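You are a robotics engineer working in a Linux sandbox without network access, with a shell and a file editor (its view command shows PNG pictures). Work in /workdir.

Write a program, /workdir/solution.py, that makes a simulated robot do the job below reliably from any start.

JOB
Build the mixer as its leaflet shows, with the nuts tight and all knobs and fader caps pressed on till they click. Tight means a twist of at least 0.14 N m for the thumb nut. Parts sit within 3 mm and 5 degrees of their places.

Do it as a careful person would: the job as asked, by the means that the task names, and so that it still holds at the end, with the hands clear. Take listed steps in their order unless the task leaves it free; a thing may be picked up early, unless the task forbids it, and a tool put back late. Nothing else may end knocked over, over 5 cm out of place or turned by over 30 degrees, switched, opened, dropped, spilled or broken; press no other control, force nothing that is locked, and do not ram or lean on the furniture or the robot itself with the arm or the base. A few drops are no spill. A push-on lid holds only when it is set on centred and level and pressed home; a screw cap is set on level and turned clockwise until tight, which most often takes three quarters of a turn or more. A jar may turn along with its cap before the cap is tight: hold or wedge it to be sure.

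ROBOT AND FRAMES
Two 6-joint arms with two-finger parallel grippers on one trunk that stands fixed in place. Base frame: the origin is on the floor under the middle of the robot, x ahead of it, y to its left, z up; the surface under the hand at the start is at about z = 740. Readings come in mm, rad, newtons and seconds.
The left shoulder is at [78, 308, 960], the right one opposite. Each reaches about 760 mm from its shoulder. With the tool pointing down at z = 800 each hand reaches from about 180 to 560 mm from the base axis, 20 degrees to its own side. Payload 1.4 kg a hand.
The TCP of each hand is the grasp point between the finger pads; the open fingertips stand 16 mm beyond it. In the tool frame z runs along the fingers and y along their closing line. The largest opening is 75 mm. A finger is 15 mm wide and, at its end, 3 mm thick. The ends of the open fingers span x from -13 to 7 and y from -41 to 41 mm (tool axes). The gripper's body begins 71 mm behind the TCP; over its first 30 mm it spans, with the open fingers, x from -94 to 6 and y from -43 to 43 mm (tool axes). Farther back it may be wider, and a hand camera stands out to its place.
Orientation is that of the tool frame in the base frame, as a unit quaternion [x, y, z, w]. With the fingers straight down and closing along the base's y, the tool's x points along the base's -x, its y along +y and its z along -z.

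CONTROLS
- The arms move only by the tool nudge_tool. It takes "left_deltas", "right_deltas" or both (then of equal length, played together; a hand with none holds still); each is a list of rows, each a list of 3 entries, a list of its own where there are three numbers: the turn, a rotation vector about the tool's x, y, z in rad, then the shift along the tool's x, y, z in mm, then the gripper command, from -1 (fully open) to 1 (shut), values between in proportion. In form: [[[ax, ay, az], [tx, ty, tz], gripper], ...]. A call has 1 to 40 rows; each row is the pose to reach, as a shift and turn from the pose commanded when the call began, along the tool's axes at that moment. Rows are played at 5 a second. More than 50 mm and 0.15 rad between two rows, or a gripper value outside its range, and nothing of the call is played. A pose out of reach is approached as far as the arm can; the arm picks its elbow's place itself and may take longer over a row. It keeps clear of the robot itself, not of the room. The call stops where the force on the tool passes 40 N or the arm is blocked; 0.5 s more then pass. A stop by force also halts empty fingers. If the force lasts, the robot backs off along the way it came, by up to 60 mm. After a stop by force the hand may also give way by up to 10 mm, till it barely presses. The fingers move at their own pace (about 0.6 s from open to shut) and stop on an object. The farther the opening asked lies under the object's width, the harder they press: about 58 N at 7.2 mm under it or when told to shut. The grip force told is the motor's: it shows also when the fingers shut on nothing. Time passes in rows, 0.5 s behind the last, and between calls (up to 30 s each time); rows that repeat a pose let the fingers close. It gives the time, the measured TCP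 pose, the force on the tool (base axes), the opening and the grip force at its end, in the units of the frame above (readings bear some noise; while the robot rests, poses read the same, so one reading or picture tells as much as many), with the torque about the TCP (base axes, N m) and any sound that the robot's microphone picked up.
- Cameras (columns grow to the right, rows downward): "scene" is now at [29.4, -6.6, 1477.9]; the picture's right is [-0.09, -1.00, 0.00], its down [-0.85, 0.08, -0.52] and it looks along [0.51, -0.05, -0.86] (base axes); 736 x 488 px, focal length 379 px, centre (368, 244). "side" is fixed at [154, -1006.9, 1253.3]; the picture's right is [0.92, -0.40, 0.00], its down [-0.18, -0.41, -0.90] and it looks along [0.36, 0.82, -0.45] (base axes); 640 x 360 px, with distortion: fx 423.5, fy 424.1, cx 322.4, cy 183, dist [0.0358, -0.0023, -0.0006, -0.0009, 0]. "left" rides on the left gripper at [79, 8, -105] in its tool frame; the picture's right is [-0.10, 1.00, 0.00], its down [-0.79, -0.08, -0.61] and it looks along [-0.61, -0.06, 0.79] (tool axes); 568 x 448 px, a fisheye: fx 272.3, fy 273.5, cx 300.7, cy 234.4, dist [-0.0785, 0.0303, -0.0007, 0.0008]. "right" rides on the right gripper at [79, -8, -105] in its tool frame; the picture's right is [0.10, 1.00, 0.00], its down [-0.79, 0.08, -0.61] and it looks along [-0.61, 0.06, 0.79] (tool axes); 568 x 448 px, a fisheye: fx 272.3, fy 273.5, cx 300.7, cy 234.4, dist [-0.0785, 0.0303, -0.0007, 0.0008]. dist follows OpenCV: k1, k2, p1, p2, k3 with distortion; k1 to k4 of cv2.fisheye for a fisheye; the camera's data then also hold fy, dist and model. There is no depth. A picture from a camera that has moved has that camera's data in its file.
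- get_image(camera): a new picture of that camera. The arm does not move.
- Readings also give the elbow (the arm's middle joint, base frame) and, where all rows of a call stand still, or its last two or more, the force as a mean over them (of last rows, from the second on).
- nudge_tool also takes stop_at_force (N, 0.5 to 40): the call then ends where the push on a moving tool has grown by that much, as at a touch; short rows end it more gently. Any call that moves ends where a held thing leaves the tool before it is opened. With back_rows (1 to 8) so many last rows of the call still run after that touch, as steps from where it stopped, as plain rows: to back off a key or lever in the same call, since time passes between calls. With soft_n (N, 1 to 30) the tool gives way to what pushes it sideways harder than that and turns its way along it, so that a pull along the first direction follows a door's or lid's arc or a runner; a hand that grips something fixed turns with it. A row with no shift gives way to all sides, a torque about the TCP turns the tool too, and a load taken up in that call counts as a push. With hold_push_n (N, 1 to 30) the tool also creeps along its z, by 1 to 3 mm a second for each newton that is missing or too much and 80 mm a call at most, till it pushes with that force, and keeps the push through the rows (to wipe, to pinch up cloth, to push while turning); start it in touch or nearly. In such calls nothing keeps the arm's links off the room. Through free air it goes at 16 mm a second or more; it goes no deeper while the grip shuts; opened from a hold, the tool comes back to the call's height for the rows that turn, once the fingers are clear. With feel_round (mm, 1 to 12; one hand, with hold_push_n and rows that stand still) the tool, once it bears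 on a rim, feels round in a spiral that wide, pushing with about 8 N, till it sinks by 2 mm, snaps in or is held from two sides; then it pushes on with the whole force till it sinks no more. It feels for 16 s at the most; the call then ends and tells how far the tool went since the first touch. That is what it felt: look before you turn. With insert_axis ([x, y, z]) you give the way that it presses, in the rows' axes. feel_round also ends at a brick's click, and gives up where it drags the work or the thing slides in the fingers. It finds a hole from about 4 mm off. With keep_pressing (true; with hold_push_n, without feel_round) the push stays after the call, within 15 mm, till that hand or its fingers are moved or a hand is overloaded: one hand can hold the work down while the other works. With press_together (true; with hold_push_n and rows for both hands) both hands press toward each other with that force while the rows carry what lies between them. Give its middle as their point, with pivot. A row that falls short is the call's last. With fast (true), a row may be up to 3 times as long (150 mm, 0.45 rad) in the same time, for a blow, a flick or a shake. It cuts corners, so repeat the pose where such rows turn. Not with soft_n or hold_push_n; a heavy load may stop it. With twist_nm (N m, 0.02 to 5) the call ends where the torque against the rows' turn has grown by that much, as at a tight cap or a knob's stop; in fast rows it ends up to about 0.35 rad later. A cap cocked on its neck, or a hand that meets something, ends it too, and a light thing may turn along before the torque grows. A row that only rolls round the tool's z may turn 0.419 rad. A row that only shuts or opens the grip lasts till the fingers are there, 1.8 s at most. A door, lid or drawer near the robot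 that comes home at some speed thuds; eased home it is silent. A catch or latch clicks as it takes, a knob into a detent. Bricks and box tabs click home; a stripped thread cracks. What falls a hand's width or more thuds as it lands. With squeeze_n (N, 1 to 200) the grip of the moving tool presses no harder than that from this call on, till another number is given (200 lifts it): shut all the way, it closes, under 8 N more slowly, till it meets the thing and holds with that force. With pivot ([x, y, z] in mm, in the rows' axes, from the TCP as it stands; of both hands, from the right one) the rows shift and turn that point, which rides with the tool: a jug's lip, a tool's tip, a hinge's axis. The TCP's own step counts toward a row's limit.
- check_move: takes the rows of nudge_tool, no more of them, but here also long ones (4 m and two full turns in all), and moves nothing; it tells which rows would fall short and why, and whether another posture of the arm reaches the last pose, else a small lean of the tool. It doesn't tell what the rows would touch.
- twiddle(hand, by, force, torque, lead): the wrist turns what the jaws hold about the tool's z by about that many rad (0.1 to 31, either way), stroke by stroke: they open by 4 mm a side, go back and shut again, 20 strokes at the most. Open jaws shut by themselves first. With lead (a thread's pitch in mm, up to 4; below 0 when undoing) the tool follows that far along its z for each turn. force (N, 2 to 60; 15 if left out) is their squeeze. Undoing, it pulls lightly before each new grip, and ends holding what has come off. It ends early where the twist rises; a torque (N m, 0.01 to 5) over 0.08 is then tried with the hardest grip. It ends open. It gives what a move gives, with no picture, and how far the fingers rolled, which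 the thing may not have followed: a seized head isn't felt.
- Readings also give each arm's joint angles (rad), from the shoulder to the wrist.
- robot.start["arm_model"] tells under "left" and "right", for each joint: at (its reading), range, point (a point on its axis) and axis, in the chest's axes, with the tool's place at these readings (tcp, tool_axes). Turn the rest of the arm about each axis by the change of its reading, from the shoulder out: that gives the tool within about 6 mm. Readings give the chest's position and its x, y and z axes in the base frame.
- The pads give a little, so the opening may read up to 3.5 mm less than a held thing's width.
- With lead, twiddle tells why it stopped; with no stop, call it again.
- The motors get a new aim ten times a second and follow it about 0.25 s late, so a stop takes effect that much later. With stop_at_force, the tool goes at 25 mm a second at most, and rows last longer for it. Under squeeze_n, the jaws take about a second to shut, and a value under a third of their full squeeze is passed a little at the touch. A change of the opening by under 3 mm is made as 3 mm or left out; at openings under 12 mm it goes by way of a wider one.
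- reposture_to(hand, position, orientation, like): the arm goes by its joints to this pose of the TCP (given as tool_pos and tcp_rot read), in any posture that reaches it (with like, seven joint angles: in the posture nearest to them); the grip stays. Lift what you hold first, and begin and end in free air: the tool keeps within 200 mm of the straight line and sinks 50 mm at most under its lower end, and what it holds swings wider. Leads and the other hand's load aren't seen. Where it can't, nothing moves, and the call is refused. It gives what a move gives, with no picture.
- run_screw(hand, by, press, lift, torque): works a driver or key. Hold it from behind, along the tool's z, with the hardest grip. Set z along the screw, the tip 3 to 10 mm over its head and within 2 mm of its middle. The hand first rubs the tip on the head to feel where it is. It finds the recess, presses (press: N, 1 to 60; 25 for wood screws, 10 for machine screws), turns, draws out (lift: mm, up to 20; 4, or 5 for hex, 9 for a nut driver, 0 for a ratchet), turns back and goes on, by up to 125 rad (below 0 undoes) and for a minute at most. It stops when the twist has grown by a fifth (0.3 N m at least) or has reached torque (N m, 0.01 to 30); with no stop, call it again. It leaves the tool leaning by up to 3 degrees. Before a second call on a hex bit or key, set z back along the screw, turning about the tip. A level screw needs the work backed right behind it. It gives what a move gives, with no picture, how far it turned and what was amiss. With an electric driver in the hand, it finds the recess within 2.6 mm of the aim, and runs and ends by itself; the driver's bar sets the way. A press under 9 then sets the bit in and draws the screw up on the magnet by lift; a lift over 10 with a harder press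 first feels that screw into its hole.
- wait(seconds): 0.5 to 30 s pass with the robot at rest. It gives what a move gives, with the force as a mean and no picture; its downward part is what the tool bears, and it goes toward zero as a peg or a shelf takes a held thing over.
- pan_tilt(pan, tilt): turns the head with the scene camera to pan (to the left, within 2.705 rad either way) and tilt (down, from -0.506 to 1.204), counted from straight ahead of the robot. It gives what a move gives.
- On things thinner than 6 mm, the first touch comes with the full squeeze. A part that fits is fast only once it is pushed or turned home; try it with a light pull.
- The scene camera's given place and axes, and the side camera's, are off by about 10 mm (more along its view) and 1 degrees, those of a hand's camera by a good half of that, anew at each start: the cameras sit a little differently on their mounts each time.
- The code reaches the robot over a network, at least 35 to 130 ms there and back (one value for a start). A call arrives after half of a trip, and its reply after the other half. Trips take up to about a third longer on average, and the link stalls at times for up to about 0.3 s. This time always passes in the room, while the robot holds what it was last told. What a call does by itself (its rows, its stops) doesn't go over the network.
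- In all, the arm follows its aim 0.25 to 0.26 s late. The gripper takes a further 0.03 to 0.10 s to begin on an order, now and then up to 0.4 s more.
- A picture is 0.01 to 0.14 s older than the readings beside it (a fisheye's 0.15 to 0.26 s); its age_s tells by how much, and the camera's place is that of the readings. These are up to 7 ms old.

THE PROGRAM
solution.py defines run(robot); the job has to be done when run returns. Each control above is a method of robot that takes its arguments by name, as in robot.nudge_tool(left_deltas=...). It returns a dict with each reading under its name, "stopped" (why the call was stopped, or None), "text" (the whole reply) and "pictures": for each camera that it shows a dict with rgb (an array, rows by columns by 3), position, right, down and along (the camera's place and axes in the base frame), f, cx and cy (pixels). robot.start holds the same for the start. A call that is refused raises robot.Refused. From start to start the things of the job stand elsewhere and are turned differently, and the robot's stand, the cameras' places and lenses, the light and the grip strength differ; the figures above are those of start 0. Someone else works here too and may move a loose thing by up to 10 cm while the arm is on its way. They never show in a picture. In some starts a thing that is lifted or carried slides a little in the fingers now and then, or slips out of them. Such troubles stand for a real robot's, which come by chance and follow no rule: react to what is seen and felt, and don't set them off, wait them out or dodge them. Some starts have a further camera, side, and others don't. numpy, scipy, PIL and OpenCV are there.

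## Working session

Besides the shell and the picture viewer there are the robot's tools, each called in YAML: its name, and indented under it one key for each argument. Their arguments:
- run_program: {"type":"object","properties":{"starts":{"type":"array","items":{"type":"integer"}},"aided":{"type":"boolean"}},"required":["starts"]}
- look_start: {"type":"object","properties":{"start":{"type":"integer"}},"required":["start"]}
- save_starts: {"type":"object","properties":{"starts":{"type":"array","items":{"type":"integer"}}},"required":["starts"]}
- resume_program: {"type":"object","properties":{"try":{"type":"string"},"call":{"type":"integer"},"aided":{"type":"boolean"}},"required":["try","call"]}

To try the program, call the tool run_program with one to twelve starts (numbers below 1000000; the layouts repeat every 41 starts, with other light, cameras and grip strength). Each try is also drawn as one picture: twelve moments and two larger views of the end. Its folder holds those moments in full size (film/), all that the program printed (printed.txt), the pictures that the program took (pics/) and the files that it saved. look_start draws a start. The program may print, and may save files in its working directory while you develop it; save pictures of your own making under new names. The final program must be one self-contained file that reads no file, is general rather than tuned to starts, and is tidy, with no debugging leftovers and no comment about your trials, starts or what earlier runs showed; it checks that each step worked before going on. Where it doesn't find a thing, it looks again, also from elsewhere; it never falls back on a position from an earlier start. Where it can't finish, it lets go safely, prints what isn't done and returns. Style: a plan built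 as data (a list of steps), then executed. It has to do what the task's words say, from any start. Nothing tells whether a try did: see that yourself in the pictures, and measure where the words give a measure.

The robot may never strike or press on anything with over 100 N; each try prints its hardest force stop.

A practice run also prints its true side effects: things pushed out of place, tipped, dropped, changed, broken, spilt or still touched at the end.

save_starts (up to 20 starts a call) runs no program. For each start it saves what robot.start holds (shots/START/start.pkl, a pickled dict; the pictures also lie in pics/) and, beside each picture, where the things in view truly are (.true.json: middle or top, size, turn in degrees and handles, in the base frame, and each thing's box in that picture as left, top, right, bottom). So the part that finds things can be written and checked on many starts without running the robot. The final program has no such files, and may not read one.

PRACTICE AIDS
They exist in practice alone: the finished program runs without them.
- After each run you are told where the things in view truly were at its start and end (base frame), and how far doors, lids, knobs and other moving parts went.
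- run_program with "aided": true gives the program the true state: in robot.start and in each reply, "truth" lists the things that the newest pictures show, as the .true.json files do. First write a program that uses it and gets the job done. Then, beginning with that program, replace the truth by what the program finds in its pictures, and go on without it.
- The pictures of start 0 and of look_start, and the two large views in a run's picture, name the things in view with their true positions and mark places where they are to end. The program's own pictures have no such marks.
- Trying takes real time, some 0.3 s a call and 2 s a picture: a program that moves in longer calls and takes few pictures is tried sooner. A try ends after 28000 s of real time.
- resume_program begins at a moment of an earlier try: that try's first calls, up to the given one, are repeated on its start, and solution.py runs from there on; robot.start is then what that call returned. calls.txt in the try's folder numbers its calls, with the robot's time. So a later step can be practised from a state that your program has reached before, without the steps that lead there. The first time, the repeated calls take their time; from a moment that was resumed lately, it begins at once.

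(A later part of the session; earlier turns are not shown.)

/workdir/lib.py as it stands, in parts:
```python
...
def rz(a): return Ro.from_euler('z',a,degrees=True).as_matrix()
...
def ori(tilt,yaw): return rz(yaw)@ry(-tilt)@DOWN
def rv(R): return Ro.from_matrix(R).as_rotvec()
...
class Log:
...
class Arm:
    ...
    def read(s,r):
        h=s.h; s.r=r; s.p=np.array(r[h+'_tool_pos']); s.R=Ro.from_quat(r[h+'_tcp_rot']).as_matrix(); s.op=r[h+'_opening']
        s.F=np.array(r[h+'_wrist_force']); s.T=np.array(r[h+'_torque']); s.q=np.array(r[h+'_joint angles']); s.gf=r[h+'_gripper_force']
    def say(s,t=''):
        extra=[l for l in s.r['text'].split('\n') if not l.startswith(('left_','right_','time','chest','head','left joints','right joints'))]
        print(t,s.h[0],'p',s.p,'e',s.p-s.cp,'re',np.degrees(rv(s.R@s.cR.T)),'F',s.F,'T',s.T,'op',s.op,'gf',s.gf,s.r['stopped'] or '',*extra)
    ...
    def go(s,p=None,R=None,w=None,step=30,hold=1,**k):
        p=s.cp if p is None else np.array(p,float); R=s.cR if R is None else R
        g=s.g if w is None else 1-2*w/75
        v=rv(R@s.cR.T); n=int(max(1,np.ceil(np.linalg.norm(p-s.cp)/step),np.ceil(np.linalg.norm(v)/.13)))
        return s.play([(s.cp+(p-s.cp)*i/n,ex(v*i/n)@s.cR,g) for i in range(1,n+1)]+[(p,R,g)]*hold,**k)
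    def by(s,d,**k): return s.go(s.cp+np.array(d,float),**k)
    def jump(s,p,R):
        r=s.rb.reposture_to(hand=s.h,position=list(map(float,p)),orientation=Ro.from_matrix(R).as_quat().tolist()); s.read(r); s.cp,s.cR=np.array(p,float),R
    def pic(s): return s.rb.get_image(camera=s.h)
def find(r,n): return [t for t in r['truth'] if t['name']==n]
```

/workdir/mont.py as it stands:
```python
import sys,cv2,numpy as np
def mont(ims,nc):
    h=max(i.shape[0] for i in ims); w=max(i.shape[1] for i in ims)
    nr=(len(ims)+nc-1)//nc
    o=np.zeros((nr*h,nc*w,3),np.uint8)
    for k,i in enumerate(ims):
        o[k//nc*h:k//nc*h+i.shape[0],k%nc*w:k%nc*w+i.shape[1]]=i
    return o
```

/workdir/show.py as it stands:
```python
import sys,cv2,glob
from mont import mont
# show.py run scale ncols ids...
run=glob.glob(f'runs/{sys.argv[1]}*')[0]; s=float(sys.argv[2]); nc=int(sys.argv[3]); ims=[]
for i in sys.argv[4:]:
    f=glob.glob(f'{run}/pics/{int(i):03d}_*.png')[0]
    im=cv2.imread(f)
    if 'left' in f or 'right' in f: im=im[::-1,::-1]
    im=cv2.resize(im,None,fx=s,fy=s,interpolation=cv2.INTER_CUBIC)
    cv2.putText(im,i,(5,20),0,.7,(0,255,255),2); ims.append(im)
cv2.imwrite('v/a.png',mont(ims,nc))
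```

```bash
cd /workdir; head -36 runs/004_start1/printed.txt | cut -c1-130; ls runs/004_start1/pics/*.png | tr '\n' ' '; python3 show.py 004 1.2 3 $(ls runs/004_start1/pics/*left.png | tail -3 | xargs -n1 basename | cut -c1-3)
```

```text
 l p [558.9 119.4 901.3] e [-1.1 -0.6  1.3] re [-0.19 -0.02 -0.17] F [-1.1  0.7  0.4] T [ 0.06  0.06 -0.06] op 75.0 gf 0.1 
[1 0 0] l p [560.3 119.5 900.7] e [-0.7 -0.5  0.7] re [-0.19 -0.02 -0.17] F [-4.4  1.8 -1. ] T [-0.02  0.   -0.06] op 75.0 gf 0.0 
[1 0 0] l p [562.1 118.5 900.1] e [ 0.1 -1.5  0.1] re [-0.27 -0.13 -0.31] F [-3.1  1.8 -0.8] T [-0.01  0.    0.  ] op 75.0 gf 0.2 
[1 0 0] l p [563.3 119.1 901.1] e [ 0.3 -0.9  1.1] re [-0.3  -0.16 -0.2 ] F [-3.7  1.   0.1] T [-0.01 -0.04 -0.01] op 75.0 gf 0.0 
[1 0 0] l p [564.6 119.3 901.1] e [ 0.6 -0.7  1.1] re [-0.22 -0.16 -0.06] F [-4.1  1.6 -0.9] T [-0.02 -0.03 -0.02] op 75.0 gf 0.0 
[-1  0  0] l p [563.2 119.2 900.1] e [ 0.2 -0.8  0.1] re [-0.19 -0.13 -0.17] F [ 5.1 -0.8  0.3] T [0.   0.03 0.01] op 75.0 gf 0.0 
[-1  0  0] l p [561.6 119.7 898.7] e [-0.4 -0.3 -1.3] re [-0.08  0.2  -0.14] F [ 3.7 -1.9 -0.6] T [-0.02  0.05 -0.02] op 75.0 gf 0
[-1  0  0] l p [560.  119.7 898.5] e [-1.  -0.3 -1.5] re [-0.08  0.2  -0.14] F [ 1.1 -0.8 -0.9] T [ 0.01  0.   -0.04] op 75.0 gf 0
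[-1  0  0] l p [559.5 119.  898.4] e [-0.5 -1.  -1.6] re [-0.19  0.2  -0.17] F [ 1.4  0.5 -0.7] T [-0.03  0.01 -0.01] op 75.0 gf 0
[0 1 0] l p [559.1 120.5 898.7] e [-0.9 -0.5 -1.3] re [-0.22  0.2  -0.06] F [ 3.  -1.1  0.1] T [-0.01 -0.03 -0.03] op 75.0 gf 0.1 
[0 1 0] l p [558.5 121.9 899.1] e [-1.5 -0.1 -0.9] re [-0.11  0.2  -0.03] F [ 3.7 -0.8  0.2] T [-0.02  0.01 -0.02] op 75.0 gf 0.1 
[0 1 0] l p [558.4 122.5 898.9] e [-1.6 -0.5 -1.1] re [-0.11  0.2  -0.03] F [ 3.3 -1.8 -0.5] T [ 0.   -0.02 -0.02] op 75.0 gf 0.0 
[0 1 0] l p [559.1 123.3 898.9] e [-0.9 -0.7 -1.1] re [-0.03  0.2   0.11] F [-4.   0.8 -2.6] T [-0.02  0.01 -0.01] op 75.0 gf 0.2 
[ 0 -1  0] l p [559.8 122.3 900.4] e [-0.2 -0.7  0.4] re [-0.14 -0.02  0.08] F [-2.1  0.7  0. ] T [ 0.01 -0.04  0.05] op 75.0 gf 0
[ 0 -1  0] l p [559.7 121.7 900.4] e [-0.3 -0.3  0.4] re [-0.22 -0.02 -0.06] F [-1.8  1.8 -1.2] T [-0.01 -0.03 -0.02] op 75.0 gf 0
[ 0 -1  0] l p [560.  120.4 901.2] e [ 0.  -0.6  1.2] re [-0.22 -0.13 -0.06] F [-2.9  2.1  0.3] T [-0.02 -0.03 -0.01] op 75.0 gf 0
[ 0 -1  0] l p [559.8 120.  900.8] e [-0.2  0.   0.8] re [-0.3  -0.13 -0.2 ] F [-4.2  1.6 -0.4] T [-0.01 -0.01 -0.02] op 75.0 gf 0
[0 0 1] l p [559.3 119.4 900.4] e [-0.7 -0.6 -0.6] re [-0.19 -0.02 -0.17] F [-6.5  3.4 -2.1] T [-0.06 -0.03 -0.04] op 75.0 gf 0.1 
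[0 0 1] l p [559.6 119.4 902. ] e [-0.4 -0.6  0. ] re [-0.3  -0.13 -0.2 ] F [-1.7  1.5 -0.7] T [ 0.    0.   -0.03] op 75.0 gf 0.1 
[0 0 1] l p [560.2 119.3 903.4] e [ 0.2 -0.7  0.4] re [-0.19 -0.16 -0.17] F [-2.2  2.1 -0.5] T [-0.04 -0.03 -0.02] op 75.0 gf 0.1 
[0 0 1] l p [559.7 119.5 903.9] e [-0.3 -0.5 -0.1] re [-0.3  -0.02 -0.2 ] F [-6.   2.7 -1. ] T [-0.05 -0.02 -0.02] op 75.0 gf 0.1 
[ 0  0 -1] l p [559.8 119.4 903.8] e [-0.2 -0.6  0.8] re [-0.3  -0.13 -0.2 ] F [-3.4  0.5 -0.4] T [ 0.03  0.   -0.05] op 75.0 gf 0
[ 0  0 -1] l p [559.4 119.8 902.9] e [-0.6 -0.2  0.9] re [-0.19 -0.02 -0.17] F [ 1.3 -0.9  0.6] T [0.   0.01 0.  ] op 75.0 gf 0.1 
[ 0  0 -1] l p [559.7 119.8 902.4] e [-0.3 -0.2  1.4] re [-0.22  0.09 -0.06] F [-3.7  1.  -0.4] T [ 0.01 -0.03 -0.02] op 75.0 gf 0
[ 0  0 -1] l p [559.1 120.  900.2] e [-0.9  0.   0.2] re [-0.19  0.09 -0.17] F [ 1.3 -0.5  0.1] T [ 0.01  0.02 -0.05] op 75.0 gf 0
[30, 0, 0] l p [590.7 119.9 901.1] e [ 0.7 -0.1  1.1] re [-0.17 -0.16  0.19] F [-4.7  2.2 -0.6] T [ 0.   -0.05  0.04] op 75.0 gf 0
[-30, 0, 0] l p [560.4 119.3 898.9] e [ 0.4 -0.7 -1.1] re [-0.19  0.09 -0.17] F [ 5.2 -1.7  0.1] T [ 0.03 -0.03 -0.03] op 75.0 gf 
[0, 30, 0] l p [558.4 149.6 897.9] e [-1.6 -0.4 -2.1] re [0.05 0.2  0.25] F [ 6.3 -1.7  1.5] T [0.01 0.   0.05] op 75.0 gf 0.2 
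[0, -30, 0] l p [559.7 120.5 900.2] e [-0.3  0.5  0.2] re [-0.27 -0.16 -0.31] F [-3.9  1.   0.1] T [ 0.   -0.03 -0.06] op 75.0 gf 
[0, 0, 30] l p [559.5 120.4 929.3] e [-0.5  0.4 -0.7] re [-0.27 -0.02 -0.31] F [-3.3  2.3 -1.2] T [-0.04 -0.04 -0.03] op 75.0 gf 0
[0, 0, -30] l p [559.2 120.  900.9] e [-0.8  0.   0.9] re [-0.27 -0.02 -0.31] F [-2.7  1.9  0.2] T [ 0.    0.04 -0.05] op 75.0 gf 
wait l p [559.2 120.  900.9] e [-0.8  0.   0.9] re [-0.27 -0.02 -0.31] F [-1.9  0.7 -1. ] T [ 0.01 -0.03 -0.03] op 75.0 gf 0.1 
 l p [498.6 227.8 847.9] e [ 0.68  0.75 -2.1 ] re [ 0.15  0.11 -0.01] F [-3.5  2.1 -0.6] T [-0.03 -0.05  0.  ] op 40.0 gf 0.0 
down l p [497.8 227.8 794.5] e [-0.12  0.75 -0.5 ] re [ 0.05 -0.02 -0.03] F [-0.6  0.3  1.6] T [ 0.03  0.03 -0.01] op 40.0 gf 0.1 
shut l p [497.7 227.3 794.4] e [-0.22  0.25 -0.6 ] re [ 0.42  0.06 -2.19] F [-1.4  1.5  1. ] T [-0.09 -0.04 -0.44] op 16.0 gf 59.0
pull l p [495.2 227.  794.7] e [ 7.28 -0.05 -0.3 ] re [ 0.49 -1.58 -2.32] F [ 7.2 -0.5 -0.2] T [ 0.21  0.29 -0.36] op 15.8 gf 59.1
runs/004_start1/pics/000_left.png runs/004_start1/pics/000_right.png runs/004_start1/pics/000_scene.png runs/004_start1/pics/000_side.png runs/004_start1/pics/042_left.png runs/004_start1/pics/044_left.png runs/004_start1/pics/047_left.png runs/004_start1/pics/051_scene.png runs/004_start1/pics/065_scene.png runs/004_start1/pics/069_scene.png 
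```

View /workdir/v/a.png

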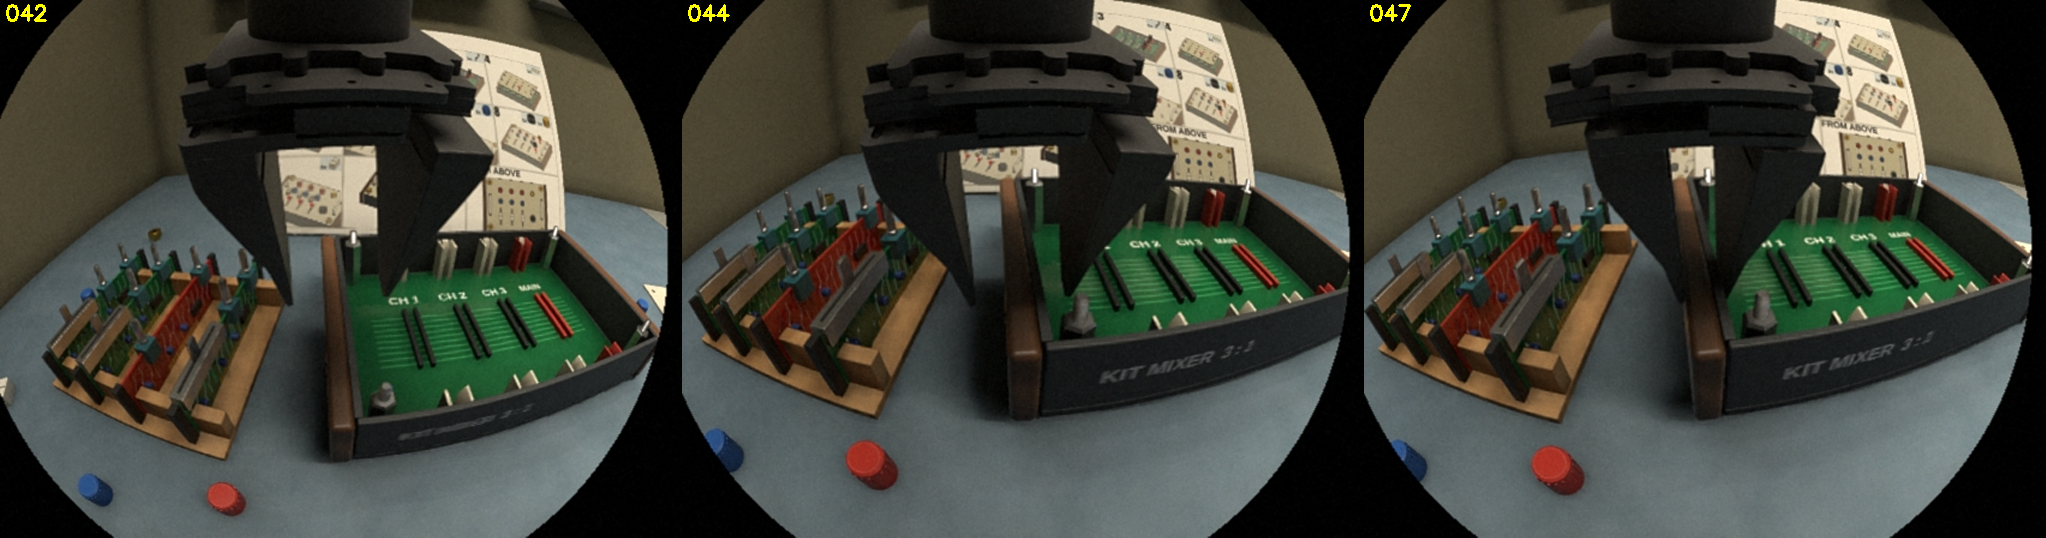

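```bash
cd /workdir; cat > solution.py <<'E'
import sys; sys.path.insert(0,'/workdir')
from lib import *
def run(robot):
    robot=Log(robot); L=Arm(robot,'left'); R=Arm(robot,'right')
    c=find(robot.start,'mixer case')[0]; C=np.array(c['centre']); Rc=rz(c['yaw'])
    if abs(C[0]-596)<2:
        L.jump([300,450,1000],ori(0,0))
        p=C+Rc@[131,0,0]; p[2]=850
        R.jump(p,ori(25,c['yaw']+90)); R.go(w=45); R.say(); R.pic()
        R.by([0,0,-55],stop_at_force=15); R.say('down')
        R.go(w=0,hold=4); R.say('shut')
        R.by([0,0,15]); R.say('lift')
        for i in range(4):
            R.go(R.cp+[5,-40,0],rz(-5)@R.cR,step=10); R.say('pull')
            print(find(robot.get_image(camera='scene'),'mixer case'))
        for i in range(4):
            R.go(R.cp+[-10,0,0],rz(10)@R.cR,step=3); R.say('turn')
            print(find(robot.get_image(camera='scene'),'mixer case'))
        R.by([0,0,-15]); R.go(R.p,R.R); R.go(w=45,hold=3); R.by([0,0,80]); R.say()
    else:
        R.jump([300,-450,1000],ori(0,0))
        m=find(robot.start,'main card')[0]; C=np.array(m['centre']); Rc=rz(m['yaw'])
        p=C+Rc@[22,-70,0]; p[2]=850
        L.jump(p,ori(0,m['yaw']+90)); L.go(w=0); L.pic()
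        p=C+Rc@[22,-55,0]; p[2]=850; L.go(p,ori(10,m['yaw']+90))
        L.by([0,0,-75],stop_at_force=15); L.say('down'); L.pic()
        for i in range(5):
            L.by([-17,0,0],step=6); L.say('pull')
        L.pic(); L.by([10,0,0]); L.by([0,0,80]); L.say()
    robot.get_image(camera='scene')
E
```

```text
(no output)
```

run_program:
  starts: [7,10]
  aided: true

```text
start 7: the program ran to its end; ended at 28 s after 28 calls; force stops 0; side effects: none; picture: runs/005_start7/film.png
truly, at the start (base frame, mm): mixer case middle [596.0, 14.0, 770.0], turned -89.0 degrees; channel card middle [579.0, 363.0, 776.0], turned -92.0 degrees; channel card middle [574.0, 231.0, 776.0], turned -92.0 degrees; channel card middle [578.0, 319.0, 776.0], turned -92.0 degrees; main card middle [576.0, 275.0, 776.0], turned -92.0 degrees; faceplate middle [744.0, -406.0, 758.0], turned -95.0 degrees; thumb nut middle [454.0, 222.0, 746.0], turned -88.0 degrees; thumb nut middle [401.0, 208.0, 746.0], turned 56.0 degrees; thumb nut middle [452.0, -88.0, 746.0], turned 82.0 degrees; thumb nut middle [475.0, -354.0, 746.0], turned 153.0 degrees; red knob middle [382.0, 113.0, 749.0], turned -2.0 degrees; red knob middle [380.0, 261.0, 749.0], turned 33.0 degrees; red knob middle [402.0, -167.0, 749.0], turned -149.0 degrees; blue knob middle [697.0, 328.0, 749.0], turned -92.0 degrees; blue knob middle [500.0, -158.0, 749.0], turned -164.0 degrees; blue knob middle [429.0, 103.0, 749.0], turned 170.0 degrees
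truly, at the end (base frame, mm): mixer case middle [583.0, -155.0, 770.0], turned -87.0 degrees; channel card middle [579.0, 363.0, 776.0], turned -92.0 degrees; channel card middle [574.0, 231.0, 776.0], turned -92.0 degrees; channel card middle [578.0, 319.0, 776.0], turned -92.0 degrees; main card middle [576.0, 275.0, 776.0], turned -92.0 degrees; faceplate middle [745.0, -416.0, 758.0], turned -92.0 degrees; thumb nut middle [454.0, 222.0, 746.0], turned -88.0 degrees; thumb nut middle [401.0, 208.0, 746.0], turned 56.0 degrees; thumb nut middle [452.0, -88.0, 746.0], turned 82.0 degrees; thumb nut middle [475.0, -354.0, 746.0], turned 153.0 degrees; red knob middle [382.0, 113.0, 749.0], turned -2.0 degrees; red knob middle [380.0, 261.0, 749.0], turned 33.0 degrees; red knob middle [402.0, -167.0, 749.0], turned -149.0 degrees; blue knob middle [697.0, 328.0, 749.0], turned -92.0 degrees; blue knob middle [486.0, -235.0, 749.0], turned 170.0 degrees; blue knob middle [429.0, 103.0, 749.0], turned 170.0 degrees
 60.3 
lift r p [ 597.9 -114.6  806.4] e [-0.39  2.38 -3.6 ] re [ 0.47  0.18 -1.01] F [ 3.4  2.7 -8.5] T [-0.21 -0.19 -0.24] op 16.0 gf 59.8 
pull r p [ 593.9 -146.   801.1] e [-9.39 10.98 -8.9 ] re [1.78 2.57 1.67] F [ 9.   7.5 -9.2] T [ 0.02 -0.02  0.17] op 16.0 gf 60.1 
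[{'name': 'mixer case', 'centre': [592.0, -15.0, 771.0], 'size': [276.0, 184.0, 61.0], 'yaw': -91.0, 'tilt': 0, 'foot_top_z': [740.0, 801.0]}]
pull r p [ 594.1 -183.8  799.6] e [-14.19  13.18 -10.4 ] re [2.46 3.45 3.37] F [-5.7  4.  -8.7] T [-0.02 -0.19  0.53] op 16.0 gf 59.9 
[{'name': 'mixer case', 'centre': [599.0, -52.0, 770.0], 'size': [276.0, 184.0, 61.0], 'yaw': -94.0, 'tilt': 0, 'foot_top_z': [740.0, 801.0]}]
pull r p [ 596.1 -224.1  799.6] e [-17.19  12.88 -10.4 ] re [2.68 4.35 4.36] F [-8.   3.3 -7.6] T [ 0.03 -0.02  0.68] op 16.0 gf 60.4 
[{'name': 'mixer case', 'centre': [609.0, -92.0, 770.0], 'size': [276.0, 184.0, 61.0], 'yaw': -97.0, 'tilt': 0, 'foot_top_z': [740.0, 801.0]}]
pull r p [ 599.3 -259.1  800. ] e [-18.99  17.88 -10.  ] re [3.22 4.89 5.62] F [-0.5  5.7 -6.3] T [-0.03 -0.05  0.72] op 16.0 gf 60.4 
[{'name': 'mixer case', 'centre': [619.0, -126.0, 770.0], 'size': [276.0, 184.0, 61.0], 'yaw': -101.0, 'tilt': 0, 'foot_top_z': [740.0, 801.0]}]
turn r p [ 600.4 -266.   800.9] e [-7.89 10.98 -9.1 ] re [ 2.49  1.98 -1.53] F [10.8  6.2 -9.1] T [-0.19  0.36 -0.41] op 16.0 gf 60.3 
[{'name': 'mixer case', 'centre': [619.0, -134.0, 770.0], 'size': [276.0, 184.0, 61.0], 'yaw': -100.0, 'tilt': 0, 'foot_top_z': [740.0, 801.0]}]
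turn r p [ 603.2 -275.   804.3] e [ 4.91  1.98 -5.7 ] re [ 1.47 -1.   -5.49] F [ 10.    3.1 -10.2] T [-0.16 -0.06 -0.97] op 16.2 gf 60.4 
[{'name': 'mixer case', 'centre': [614.0, -144.0, 772.0], 'size': [276.0, 184.0, 61.0], 'yaw': -96.0, 'tilt': 1, 'foot_top_z': [740.0, 804.0]}]
turn r p [ 597.  -279.5  806.1] e [ 8.71 -2.52 -3.9 ] re [ 0.46 -1.81 -6.47] F [ 8.6  1.7 -8.7] T [-0.14 -0.12 -1.17] op 18.1 gf 60.2 
[{'name': 'mixer case', 'centre': [601.0, -151.0, 772.0], 'size': [276.0, 184.0, 61.0], 'yaw': -93.0, 'tilt': 1, 'foot_top_z': [740.0, 805.0]}]
turn r p [ 589.7 -283.   807. ] e [11.41 -6.02 -3.  ] re [-0.09 -2.07 -7.21] F [ 8.9  0.4 -8.3] T [-0.18 -0.1  -1.22] op 19.5 gf 59.9 
[{'name': 'mixer case', 'centre': [586.0, -155.0, 772.0], 'size': [276.0, 184.0, 61.0], 'yaw': -89.0, 'tilt': 1, 'foot_top_z': [740.0, 804.0]}]
 r p [ 587.  -284.6  879.4] e [-1.6 -0.9 -1.5] re [-0.22 -0.   -0.07] F [ 0.   0.3 -2. ] T [-0.02 -0.03 -0.04] op 44.5 gf 0.2

start 10: the program crashed; ended at 2 s after 2 calls; force stops 0; side effects: none; picture: runs/005_start10/film.png
truly, at the start (base frame, mm): mixer case middle [622.0, 4.0, 770.0], turned 76.0 degrees; channel card middle [627.0, 383.0, 776.0], turned -75.0 degrees; channel card middle [661.0, 255.0, 776.0], turned -75.0 degrees; channel card middle [639.0, 340.0, 776.0], turned -75.0 degrees; main card middle [650.0, 298.0, 776.0], turned -75.0 degrees; faceplate middle [673.0, -339.0, 758.0], turned -117.0 degrees; thumb nut middle [406.0, 168.0, 746.0], turned -79.0 degrees; thumb nut middle [463.0, 183.0, 746.0], turned -93.0 degrees; thumb nut middle [499.0, -210.0, 746.0], turned 146.0 degrees; thumb nut middle [501.0, -269.0, 746.0], turned -100.0 degrees; red knob middle [375.0, 292.0, 749.0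], turned -67.0 degrees; red knob middle [508.0, 349.0, 749.0], turned -15.0 degrees; red knob middle [508.0, -319.0, 749.0], turned 105.0 degrees; blue knob middle [507.0, 429.0, 749.0], turned 22.0 degrees; blue knob middle [492.0, -382.0, 749.0], turned -76.0 degrees; blue knob middle [523.0, 476.0, 749.0], turned -145.0 degrees
truly, at the end (base frame, mm): mixer case middle [622.0, 4.0, 770.0], turned 76.0 degrees; channel card middle [627.0, 383.0, 776.0], turned -75.0 degrees; channel card middle [661.0, 255.0, 776.0], turned -75.0 degrees; channel card middle [639.0, 340.0, 776.0], turned -75.0 degrees; main card middle [650.0, 298.0, 776.0], turned -75.0 degrees; faceplate middle [673.0, -339.0, 758.0], turned -117.0 degrees; thumb nut middle [406.0, 168.0, 746.0], turned -79.0 degrees; thumb nut middle [463.0, 183.0, 746.0], turned -93.0 degrees; thumb nut middle [499.0, -210.0, 746.0], turned 146.0 degrees; thumb nut middle [501.0, -269.0, 746.0], turned -100.0 degrees; red knob middle [375.0, 292.0, 749.0], turned -67.0 degrees; red knob middle [508.0, 349.0, 749.0], turned -15.0 degrees; red knob middle [508.0, -319.0, 749.0], turned 105.0 degrees; blue knob middle [507.0, 429.0, 749.0], turned 22.0 degrees; blue knob middle [492.0, -382.0, 749.0], turned -76.0 degrees; blue knob middle [523.0, 476.0, 749.0], turned -145.0 degrees
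Traceback (most recent call last):
  File "solution.py", line 24, in run
    L.jump(p,ori(0,m['yaw']+90)); L.go(w=0); L.pic()
    ~~~~~~^^^^^^^^^^^^^^^^^^^^^^
  File "/workdir/lib.py", line 43, in jump
    r=s.rb.reposture_to(hand=s.h,position=list(map(float,p)),orientation=Ro.from_matrix(R).as_quat().tolist()); s.read(r); s.cp,s.cR=np.array(p,float),R
  File "/workdir/lib.py", line 18, in f
    r=getattr(s.r,n)(**k); s.w(n,k,r); return r
Refused: it found no way there; nothing moved
```

```bash
cd /workdir; cat > kin.py <<'E'
from lib import *
import cv2,glob
def T_(R=np.eye(3),p=(0,0,0)):
    T=np.eye(4); T[:3,:3]=R; T[:3,3]=p; return T
inv=np.linalg.inv
def ap(T,P): return np.asarray(P,float)@T[:3,:3].T+T[:3,3]
def rot(a,t):
    K=np.array([[0,-a[2],a[1]],[a[2],0,-a[0]],[-a[1],a[0],0]]); return np.eye(3)+np.sin(t)*K+(1-np.cos(t))*K@K
J=[0,1,3,4,5,6]
class Kin:
    def __init__(s,start,h):
        m=start['arm_model'][h]; s.at=np.array(m['at'])[J]; s.pt=np.array(m['point'])[J]+[0,0,960]; s.ax=np.array(m['axis'])[J]; s.ax/=np.linalg.norm(s.ax,axis=1)[:,None]
        s.rng=np.array(m['range'])[J]; s.T0=T_(Ro.from_matrix(np.array(m['tool_axes']).T).as_matrix(),np.array(m['tcp'])+[0,0,960])
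    def fk(s,q):
        T=np.eye(4); A=[];P=[]
        for i in range(6):
            A.append(T[:3,:3]@s.ax[i]); P.append(ap(T,s.pt[i])); R=rot(s.ax[i],q[i]-s.at[i]); T=T@T_(R,s.pt[i]-R@s.pt[i])
        T=T@s.T0; A=np.array(A);P=np.array(P)
        return T,np.vstack([np.cross(A,T[:3,3]-P).T,A.T])
    def ik(s,T,q=None):
        if q is None:
            az=np.arctan2(T[1,3]-s.pt[0,1],T[0,3]-s.pt[0,0]); q=np.array([az*s.ax[0,2],.8,1.2,.8,1.57,0])
        W=np.array([1,1,1,200,200,200.])
        for i in range(60):
            F,Jm=s.fk(q); e=np.r_[T[:3,3]-F[:3,3],rv(T[:3,:3]@F[:3,:3].T)]*W
            if np.linalg.norm(e)<.05: return q
            Jm=Jm*W[:,None]; d=np.linalg.solve(Jm.T@Jm+25*np.eye(6),Jm.T@e); d*=min(1,.4/abs(d).max()); q=np.clip(q+d,s.rng[:,0],s.rng[:,1])
        return None
class Cam:
    def __init__(s,d):
        s.d=d; s.T=T_(Ro.from_matrix(np.array([d['right'],d['down'],d['along']]).T).as_matrix(),d['position']); s.f=np.array([d['f'],d.get('fy',d['f'])]); s.c=np.array([d['cx'],d['cy']]); s.k=d.get('dist') if d.get('model')=='fisheye' else None
        s.rgb=d.get('rgb')
    def proj(s,P):
        if s.k is None: return P[...,:2]/P[...,2:]*s.f+s.c
        r=np.hypot(P[...,0],P[...,1])+1e-9; t=np.arctan2(r,P[...,2]); u=t*t; k=s.k
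        return P[...,:2]*(t*(1+u*(k[0]+u*(k[1]+u*(k[2]+u*k[3]))))/r)[...,None]*s.f+s.c
    def ray(s,uv):
        m=(np.asarray(uv,float)-s.c)/s.f
        if s.k is None:
            v=np.concatenate([m,np.ones(m.shape[:-1]+(1,))],-1); return v/np.linalg.norm(v,axis=-1,keepdims=True)
        r=np.linalg.norm(m,axis=-1)+1e-9; t=r.copy(); k=s.k
        for i in range(12): u=t*t; t=r/(1+u*(k[0]+u*(k[1]+u*(k[2]+u*k[3]))))
        return np.concatenate([m*(np.sin(t)/r)[...,None],np.cos(t)[...,None]],-1)
    def rect(s,Tco,xs,ys,z=0):
        X,Y=np.meshgrid(xs,ys); uv=s.proj(ap(Tco,np.stack([X,Y,0*X+z],-1))).astype(np.float32)
        return cv2.remap(s.rgb,uv[...,0],uv[...,1],cv2.INTER_CUBIC)
def load(run,i,start=''):
    f=glob.glob(f'/workdir/runs/{run}*{start}/pics/{int(i):03d}_*.png')[0]; d=json.load(open(f[:-3]+'json')); d['rgb']=cv2.imread(f)[...,::-1].copy(); c=Cam(d); c.name=f.split('_')[-1][:-4]; return c
def save(im,f='v/a.png'): cv2.imwrite('/workdir/'+f,np.ascontiguousarray(im[...,::-1]))
E
cat > solution.py <<'E'
import sys; sys.path.insert(0,'/workdir')
from kin import *
def run(robot):
    robot=Log(robot); L=Arm(robot,'left'); R=Arm(robot,'right')
    rng=np.random.default_rng(1)
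    c=find(robot.start,'mixer case')[0]; m=find(robot.start,'main card')[0]; f=find(robot.start,'faceplate')[0]
    def tour(A,C,n,zmin,zmax,sp):
        K=Kin(robot.start,A.h); k=0
        while k<n:
            p=np.array([C[0]+rng.uniform(-sp,sp*.6),C[1]+rng.uniform(-sp,sp),rng.uniform(zmin,zmax)]); Rr=ori(rng.uniform(-5,40),rng.uniform(-100,100))
            cam=p+Rr@[79,0,-105]; ax=Rr@[-.45,0,.89]; v=np.array(C)-cam
            if cam[2]<850 or v@ax/np.linalg.norm(v)<.9: continue
            q=K.ik(T_(Rr,p))
            if q is None or q[2]<.35 or abs(q[5])>1.95 or abs(q[3])>1.45 or (p+Rr@[-94,0,-80])[0]>C[0]+130 or p[1]>470: continue
            try: A.jump(A.cp+[0,0,max(0,880-A.cp[2])],A.cR)
            except robot.Refused: pass
            try: A.jump(p,Rr)
            except robot.Refused: continue
            A.read(robot.wait(seconds=.5)); A.pic(); k+=1
    R.jump([300,-450,1000],ori(0,0)); L.jump([300,450,1000],ori(0,0)); robot.get_image(camera='scene')
    tour(L,m['centre'],14,830,880,70)
    tour(L,c['centre'],14,825,900,100)
    L.jump([300,450,1000],ori(0,0))
    tour(R,c['centre'],8,825,900,100)
    tour(R,f['centre'],14,800,880,100)
E
```

```text
(no output)
```

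run_program:
  starts: [12,24]
  aided: true

```text
start 12: the program ran to its end; ended at 170 s after 204 calls; force stops 0; side effects: none; picture: runs/006_start12/film.png
truly, at the start (base frame, mm): mixer case middle [557.0, -74.0, 770.0], turned -88.0 degrees; channel card middle [522.0, 289.0, 776.0], turned -85.0 degrees; channel card middle [534.0, 157.0, 776.0], turned -85.0 degrees; channel card middle [526.0, 245.0, 776.0], turned -85.0 degrees; main card middle [530.0, 201.0, 776.0], turned -85.0 degrees; faceplate middle [552.0, -402.0, 758.0], turned -111.0 degrees; thumb nut middle [377.0, 110.0, 746.0], turned -3.0 degrees; thumb nut middle [385.0, 226.0, 746.0], turned 6.0 degrees; thumb nut middle [425.0, -152.0, 746.0], turned 141.0 degrees; thumb nut middle [385.0, -428.0, 746.0], turned -53.0 degrees; red knob middle [328.0, -131.0, 749.0], turned -41.0 degrees; red knob middle [335.0, 232.0, 749.0], turned -178.0 degrees; red knob middle [344.0, -357.0, 749.0], turned 55.0 degrees; blue knob middle [379.0, 338.0, 749.0], turned 106.0 degrees; blue knob middle [347.0, 56.0, 749.0], turned 17.0 degrees; blue knob middle [391.0, 38.0, 749.0], turned 29.0 degrees
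truly, at the end (base frame, mm): mixer case middle [557.0, -74.0, 770.0], turned -88.0 degrees; channel card middle [522.0, 289.0, 776.0], turned -85.0 degrees; channel card middle [534.0, 157.0, 776.0], turned -85.0 degrees; channel card middle [526.0, 245.0, 776.0], turned -85.0 degrees; main card middle [530.0, 201.0, 776.0], turned -85.0 degrees; faceplate middle [552.0, -402.0, 758.0], turned -111.0 degrees; thumb nut middle [377.0, 110.0, 746.0], turned -3.0 degrees; thumb nut middle [385.0, 226.0, 746.0], turned 6.0 degrees; thumb nut middle [425.0, -152.0, 746.0], turned 141.0 degrees; thumb nut middle [385.0, -428.0, 746.0], turned -53.0 degrees; red knob middle [328.0, -131.0, 749.0], turned -41.0 degrees; red knob middle [335.0, 232.0, 749.0], turned -178.0 degrees; red knob middle [344.0, -357.0, 749.0], turned 55.0 degrees; blue knob middle [379.0, 338.0, 749.0], turned 106.0 degrees; blue knob middle [347.0, 56.0, 749.0], turned 17.0 degrees; blue knob middle [391.0, 38.0, 749.0], turned 29.0 degrees

start 24: the program ran to its end; ended at 159 s after 204 calls; force stops 0; side effects: none; picture: runs/006_start24/film.png
truly, at the start (base frame, mm): mixer case middle [541.0, -95.0, 770.0], turned 91.0 degrees; channel card middle [566.0, 287.0, 776.0], turned -105.0 degrees; channel card middle [531.0, 159.0, 776.0], turned -105.0 degrees; channel card middle [554.0, 244.0, 776.0], turned -105.0 degrees; main card middle [543.0, 202.0, 776.0], turned -105.0 degrees; faceplate middle [578.0, -443.0, 758.0], turned 109.0 degrees; thumb nut middle [284.0, 78.0, 746.0], turned -12.0 degrees; thumb nut middle [325.0, 116.0, 746.0], turned 163.0 degrees; thumb nut middle [385.0, -111.0, 746.0], turned 64.0 degrees; thumb nut middle [328.0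, -355.0, 746.0], turned -171.0 degrees; red knob middle [328.0, -25.0, 749.0], turned -136.0 degrees; red knob middle [377.0, 138.0, 749.0], turned -96.0 degrees; red knob middle [388.0, -291.0, 749.0], turned -106.0 degrees; blue knob middle [329.0, 34.0, 749.0], turned 124.0 degrees; blue knob middle [373.0, -229.0, 749.0], turned 35.0 degrees; blue knob middle [328.0, 249.0, 749.0], turned -60.0 degrees
truly, at the end (base frame, mm): mixer case middle [541.0, -95.0, 770.0], turned 91.0 degrees; channel card middle [566.0, 287.0, 776.0], turned -105.0 degrees; channel card middle [531.0, 159.0, 776.0], turned -105.0 degrees; channel card middle [554.0, 244.0, 776.0], turned -105.0 degrees; main card middle [543.0, 202.0, 776.0], turned -105.0 degrees; faceplate middle [579.0, -442.0, 758.0], turned 108.0 degrees; thumb nut middle [284.0, 78.0, 746.0], turned -12.0 degrees; thumb nut middle [325.0, 116.0, 746.0], turned 163.0 degrees; thumb nut middle [385.0, -111.0, 746.0], turned 64.0 degrees; thumb nut middle [328.0, -355.0, 746.0], turned -171.0 degrees; red knob middle [328.0, -25.0, 749.0], turned -136.0 degrees; red knob middle [377.0, 138.0, 749.0], turned -96.0 degrees; red knob middle [388.0, -291.0, 749.0], turned -106.0 degrees; blue knob middle [329.0, 34.0, 749.0], turned 124.0 degrees; blue knob middle [373.0, -229.0, 749.0], turned 35.0 degrees; blue knob middle [328.0, 249.0, 749.0], turned -60.0 degrees
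```

```bash
cd /workdir; cat > ids.sh <<'E'
ls runs/$1/pics/*$2*.png | xargs -n1 basename | cut -c1-3 | grep -v 000 | tr '\n' ' '
E
sh ids.sh 006_start12; echo; sh ids.sh 006_start24; python3 show.py 006_start12 0.6 6 $(sh ids.sh 006_start12 left)
```

```text
003 007 012 016 021 026 030 035 039 044 048 053 058 062 067 071 076 081 085 090 094 099 104 108 113 117 122 127 131 137 142 146 151 155 160 164 169 173 178 182 187 191 196 200 204 209 213 218 222 226 231 
003 007 012 016 021 026 030 035 039 044 048 053 058 062 067 071 076 081 085 090 094 099 104 108 113 117 122 126 131 137 141 146 151 155 160 164 169 173 178 182 186 191 195 200 204 208 213 217 221 226 230 
```

View /workdir/v/a.png

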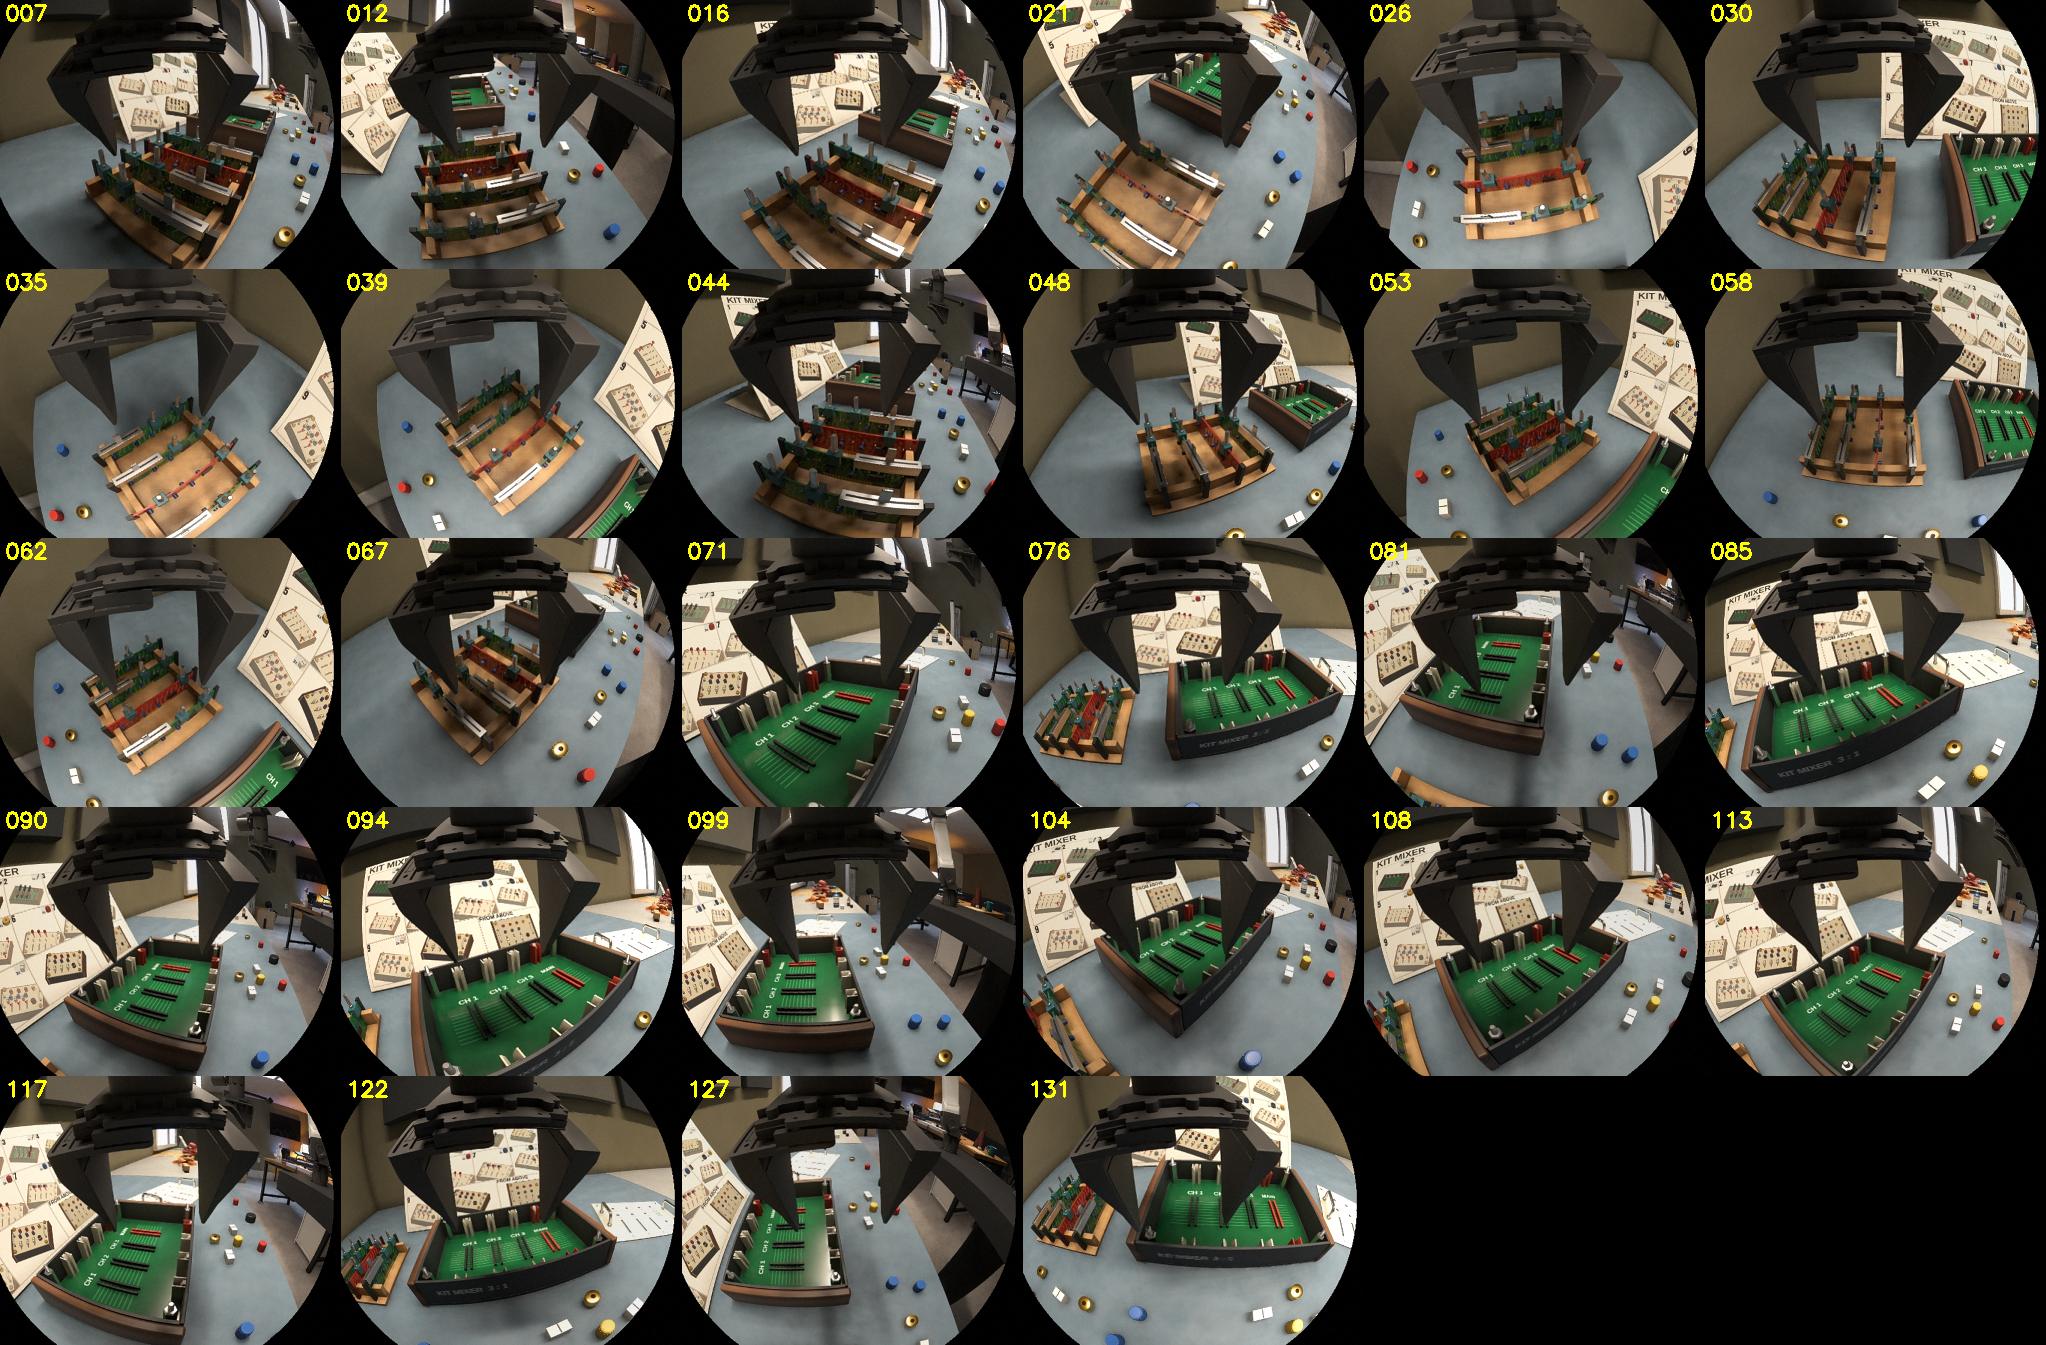

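```bash
cd /workdir; cat > t1.py <<'E'
from kin import *
from mont import mont
ims=[]
for i in (169,173,178,182,187,191,196,200,204,209,213,218):
    c=load('006',i,'start12'); Two=T_(rz(-111),[552,-402,740])
    im=c.rect(inv(c.T)@Two,np.arange(-150,150,.6),np.arange(115,-115,-.6),2)
    cv2.rectangle(im,(int(25/.6),int(25/.6)),(int(275/.6),int(205/.6)),(255,0,0)); cv2.putText(im,str(i),(5,20),0,.7,(255,255,0),2); ims.append(im)
save(mont(ims,4))
E
python3 t1.py
```

```text
(no output)
```

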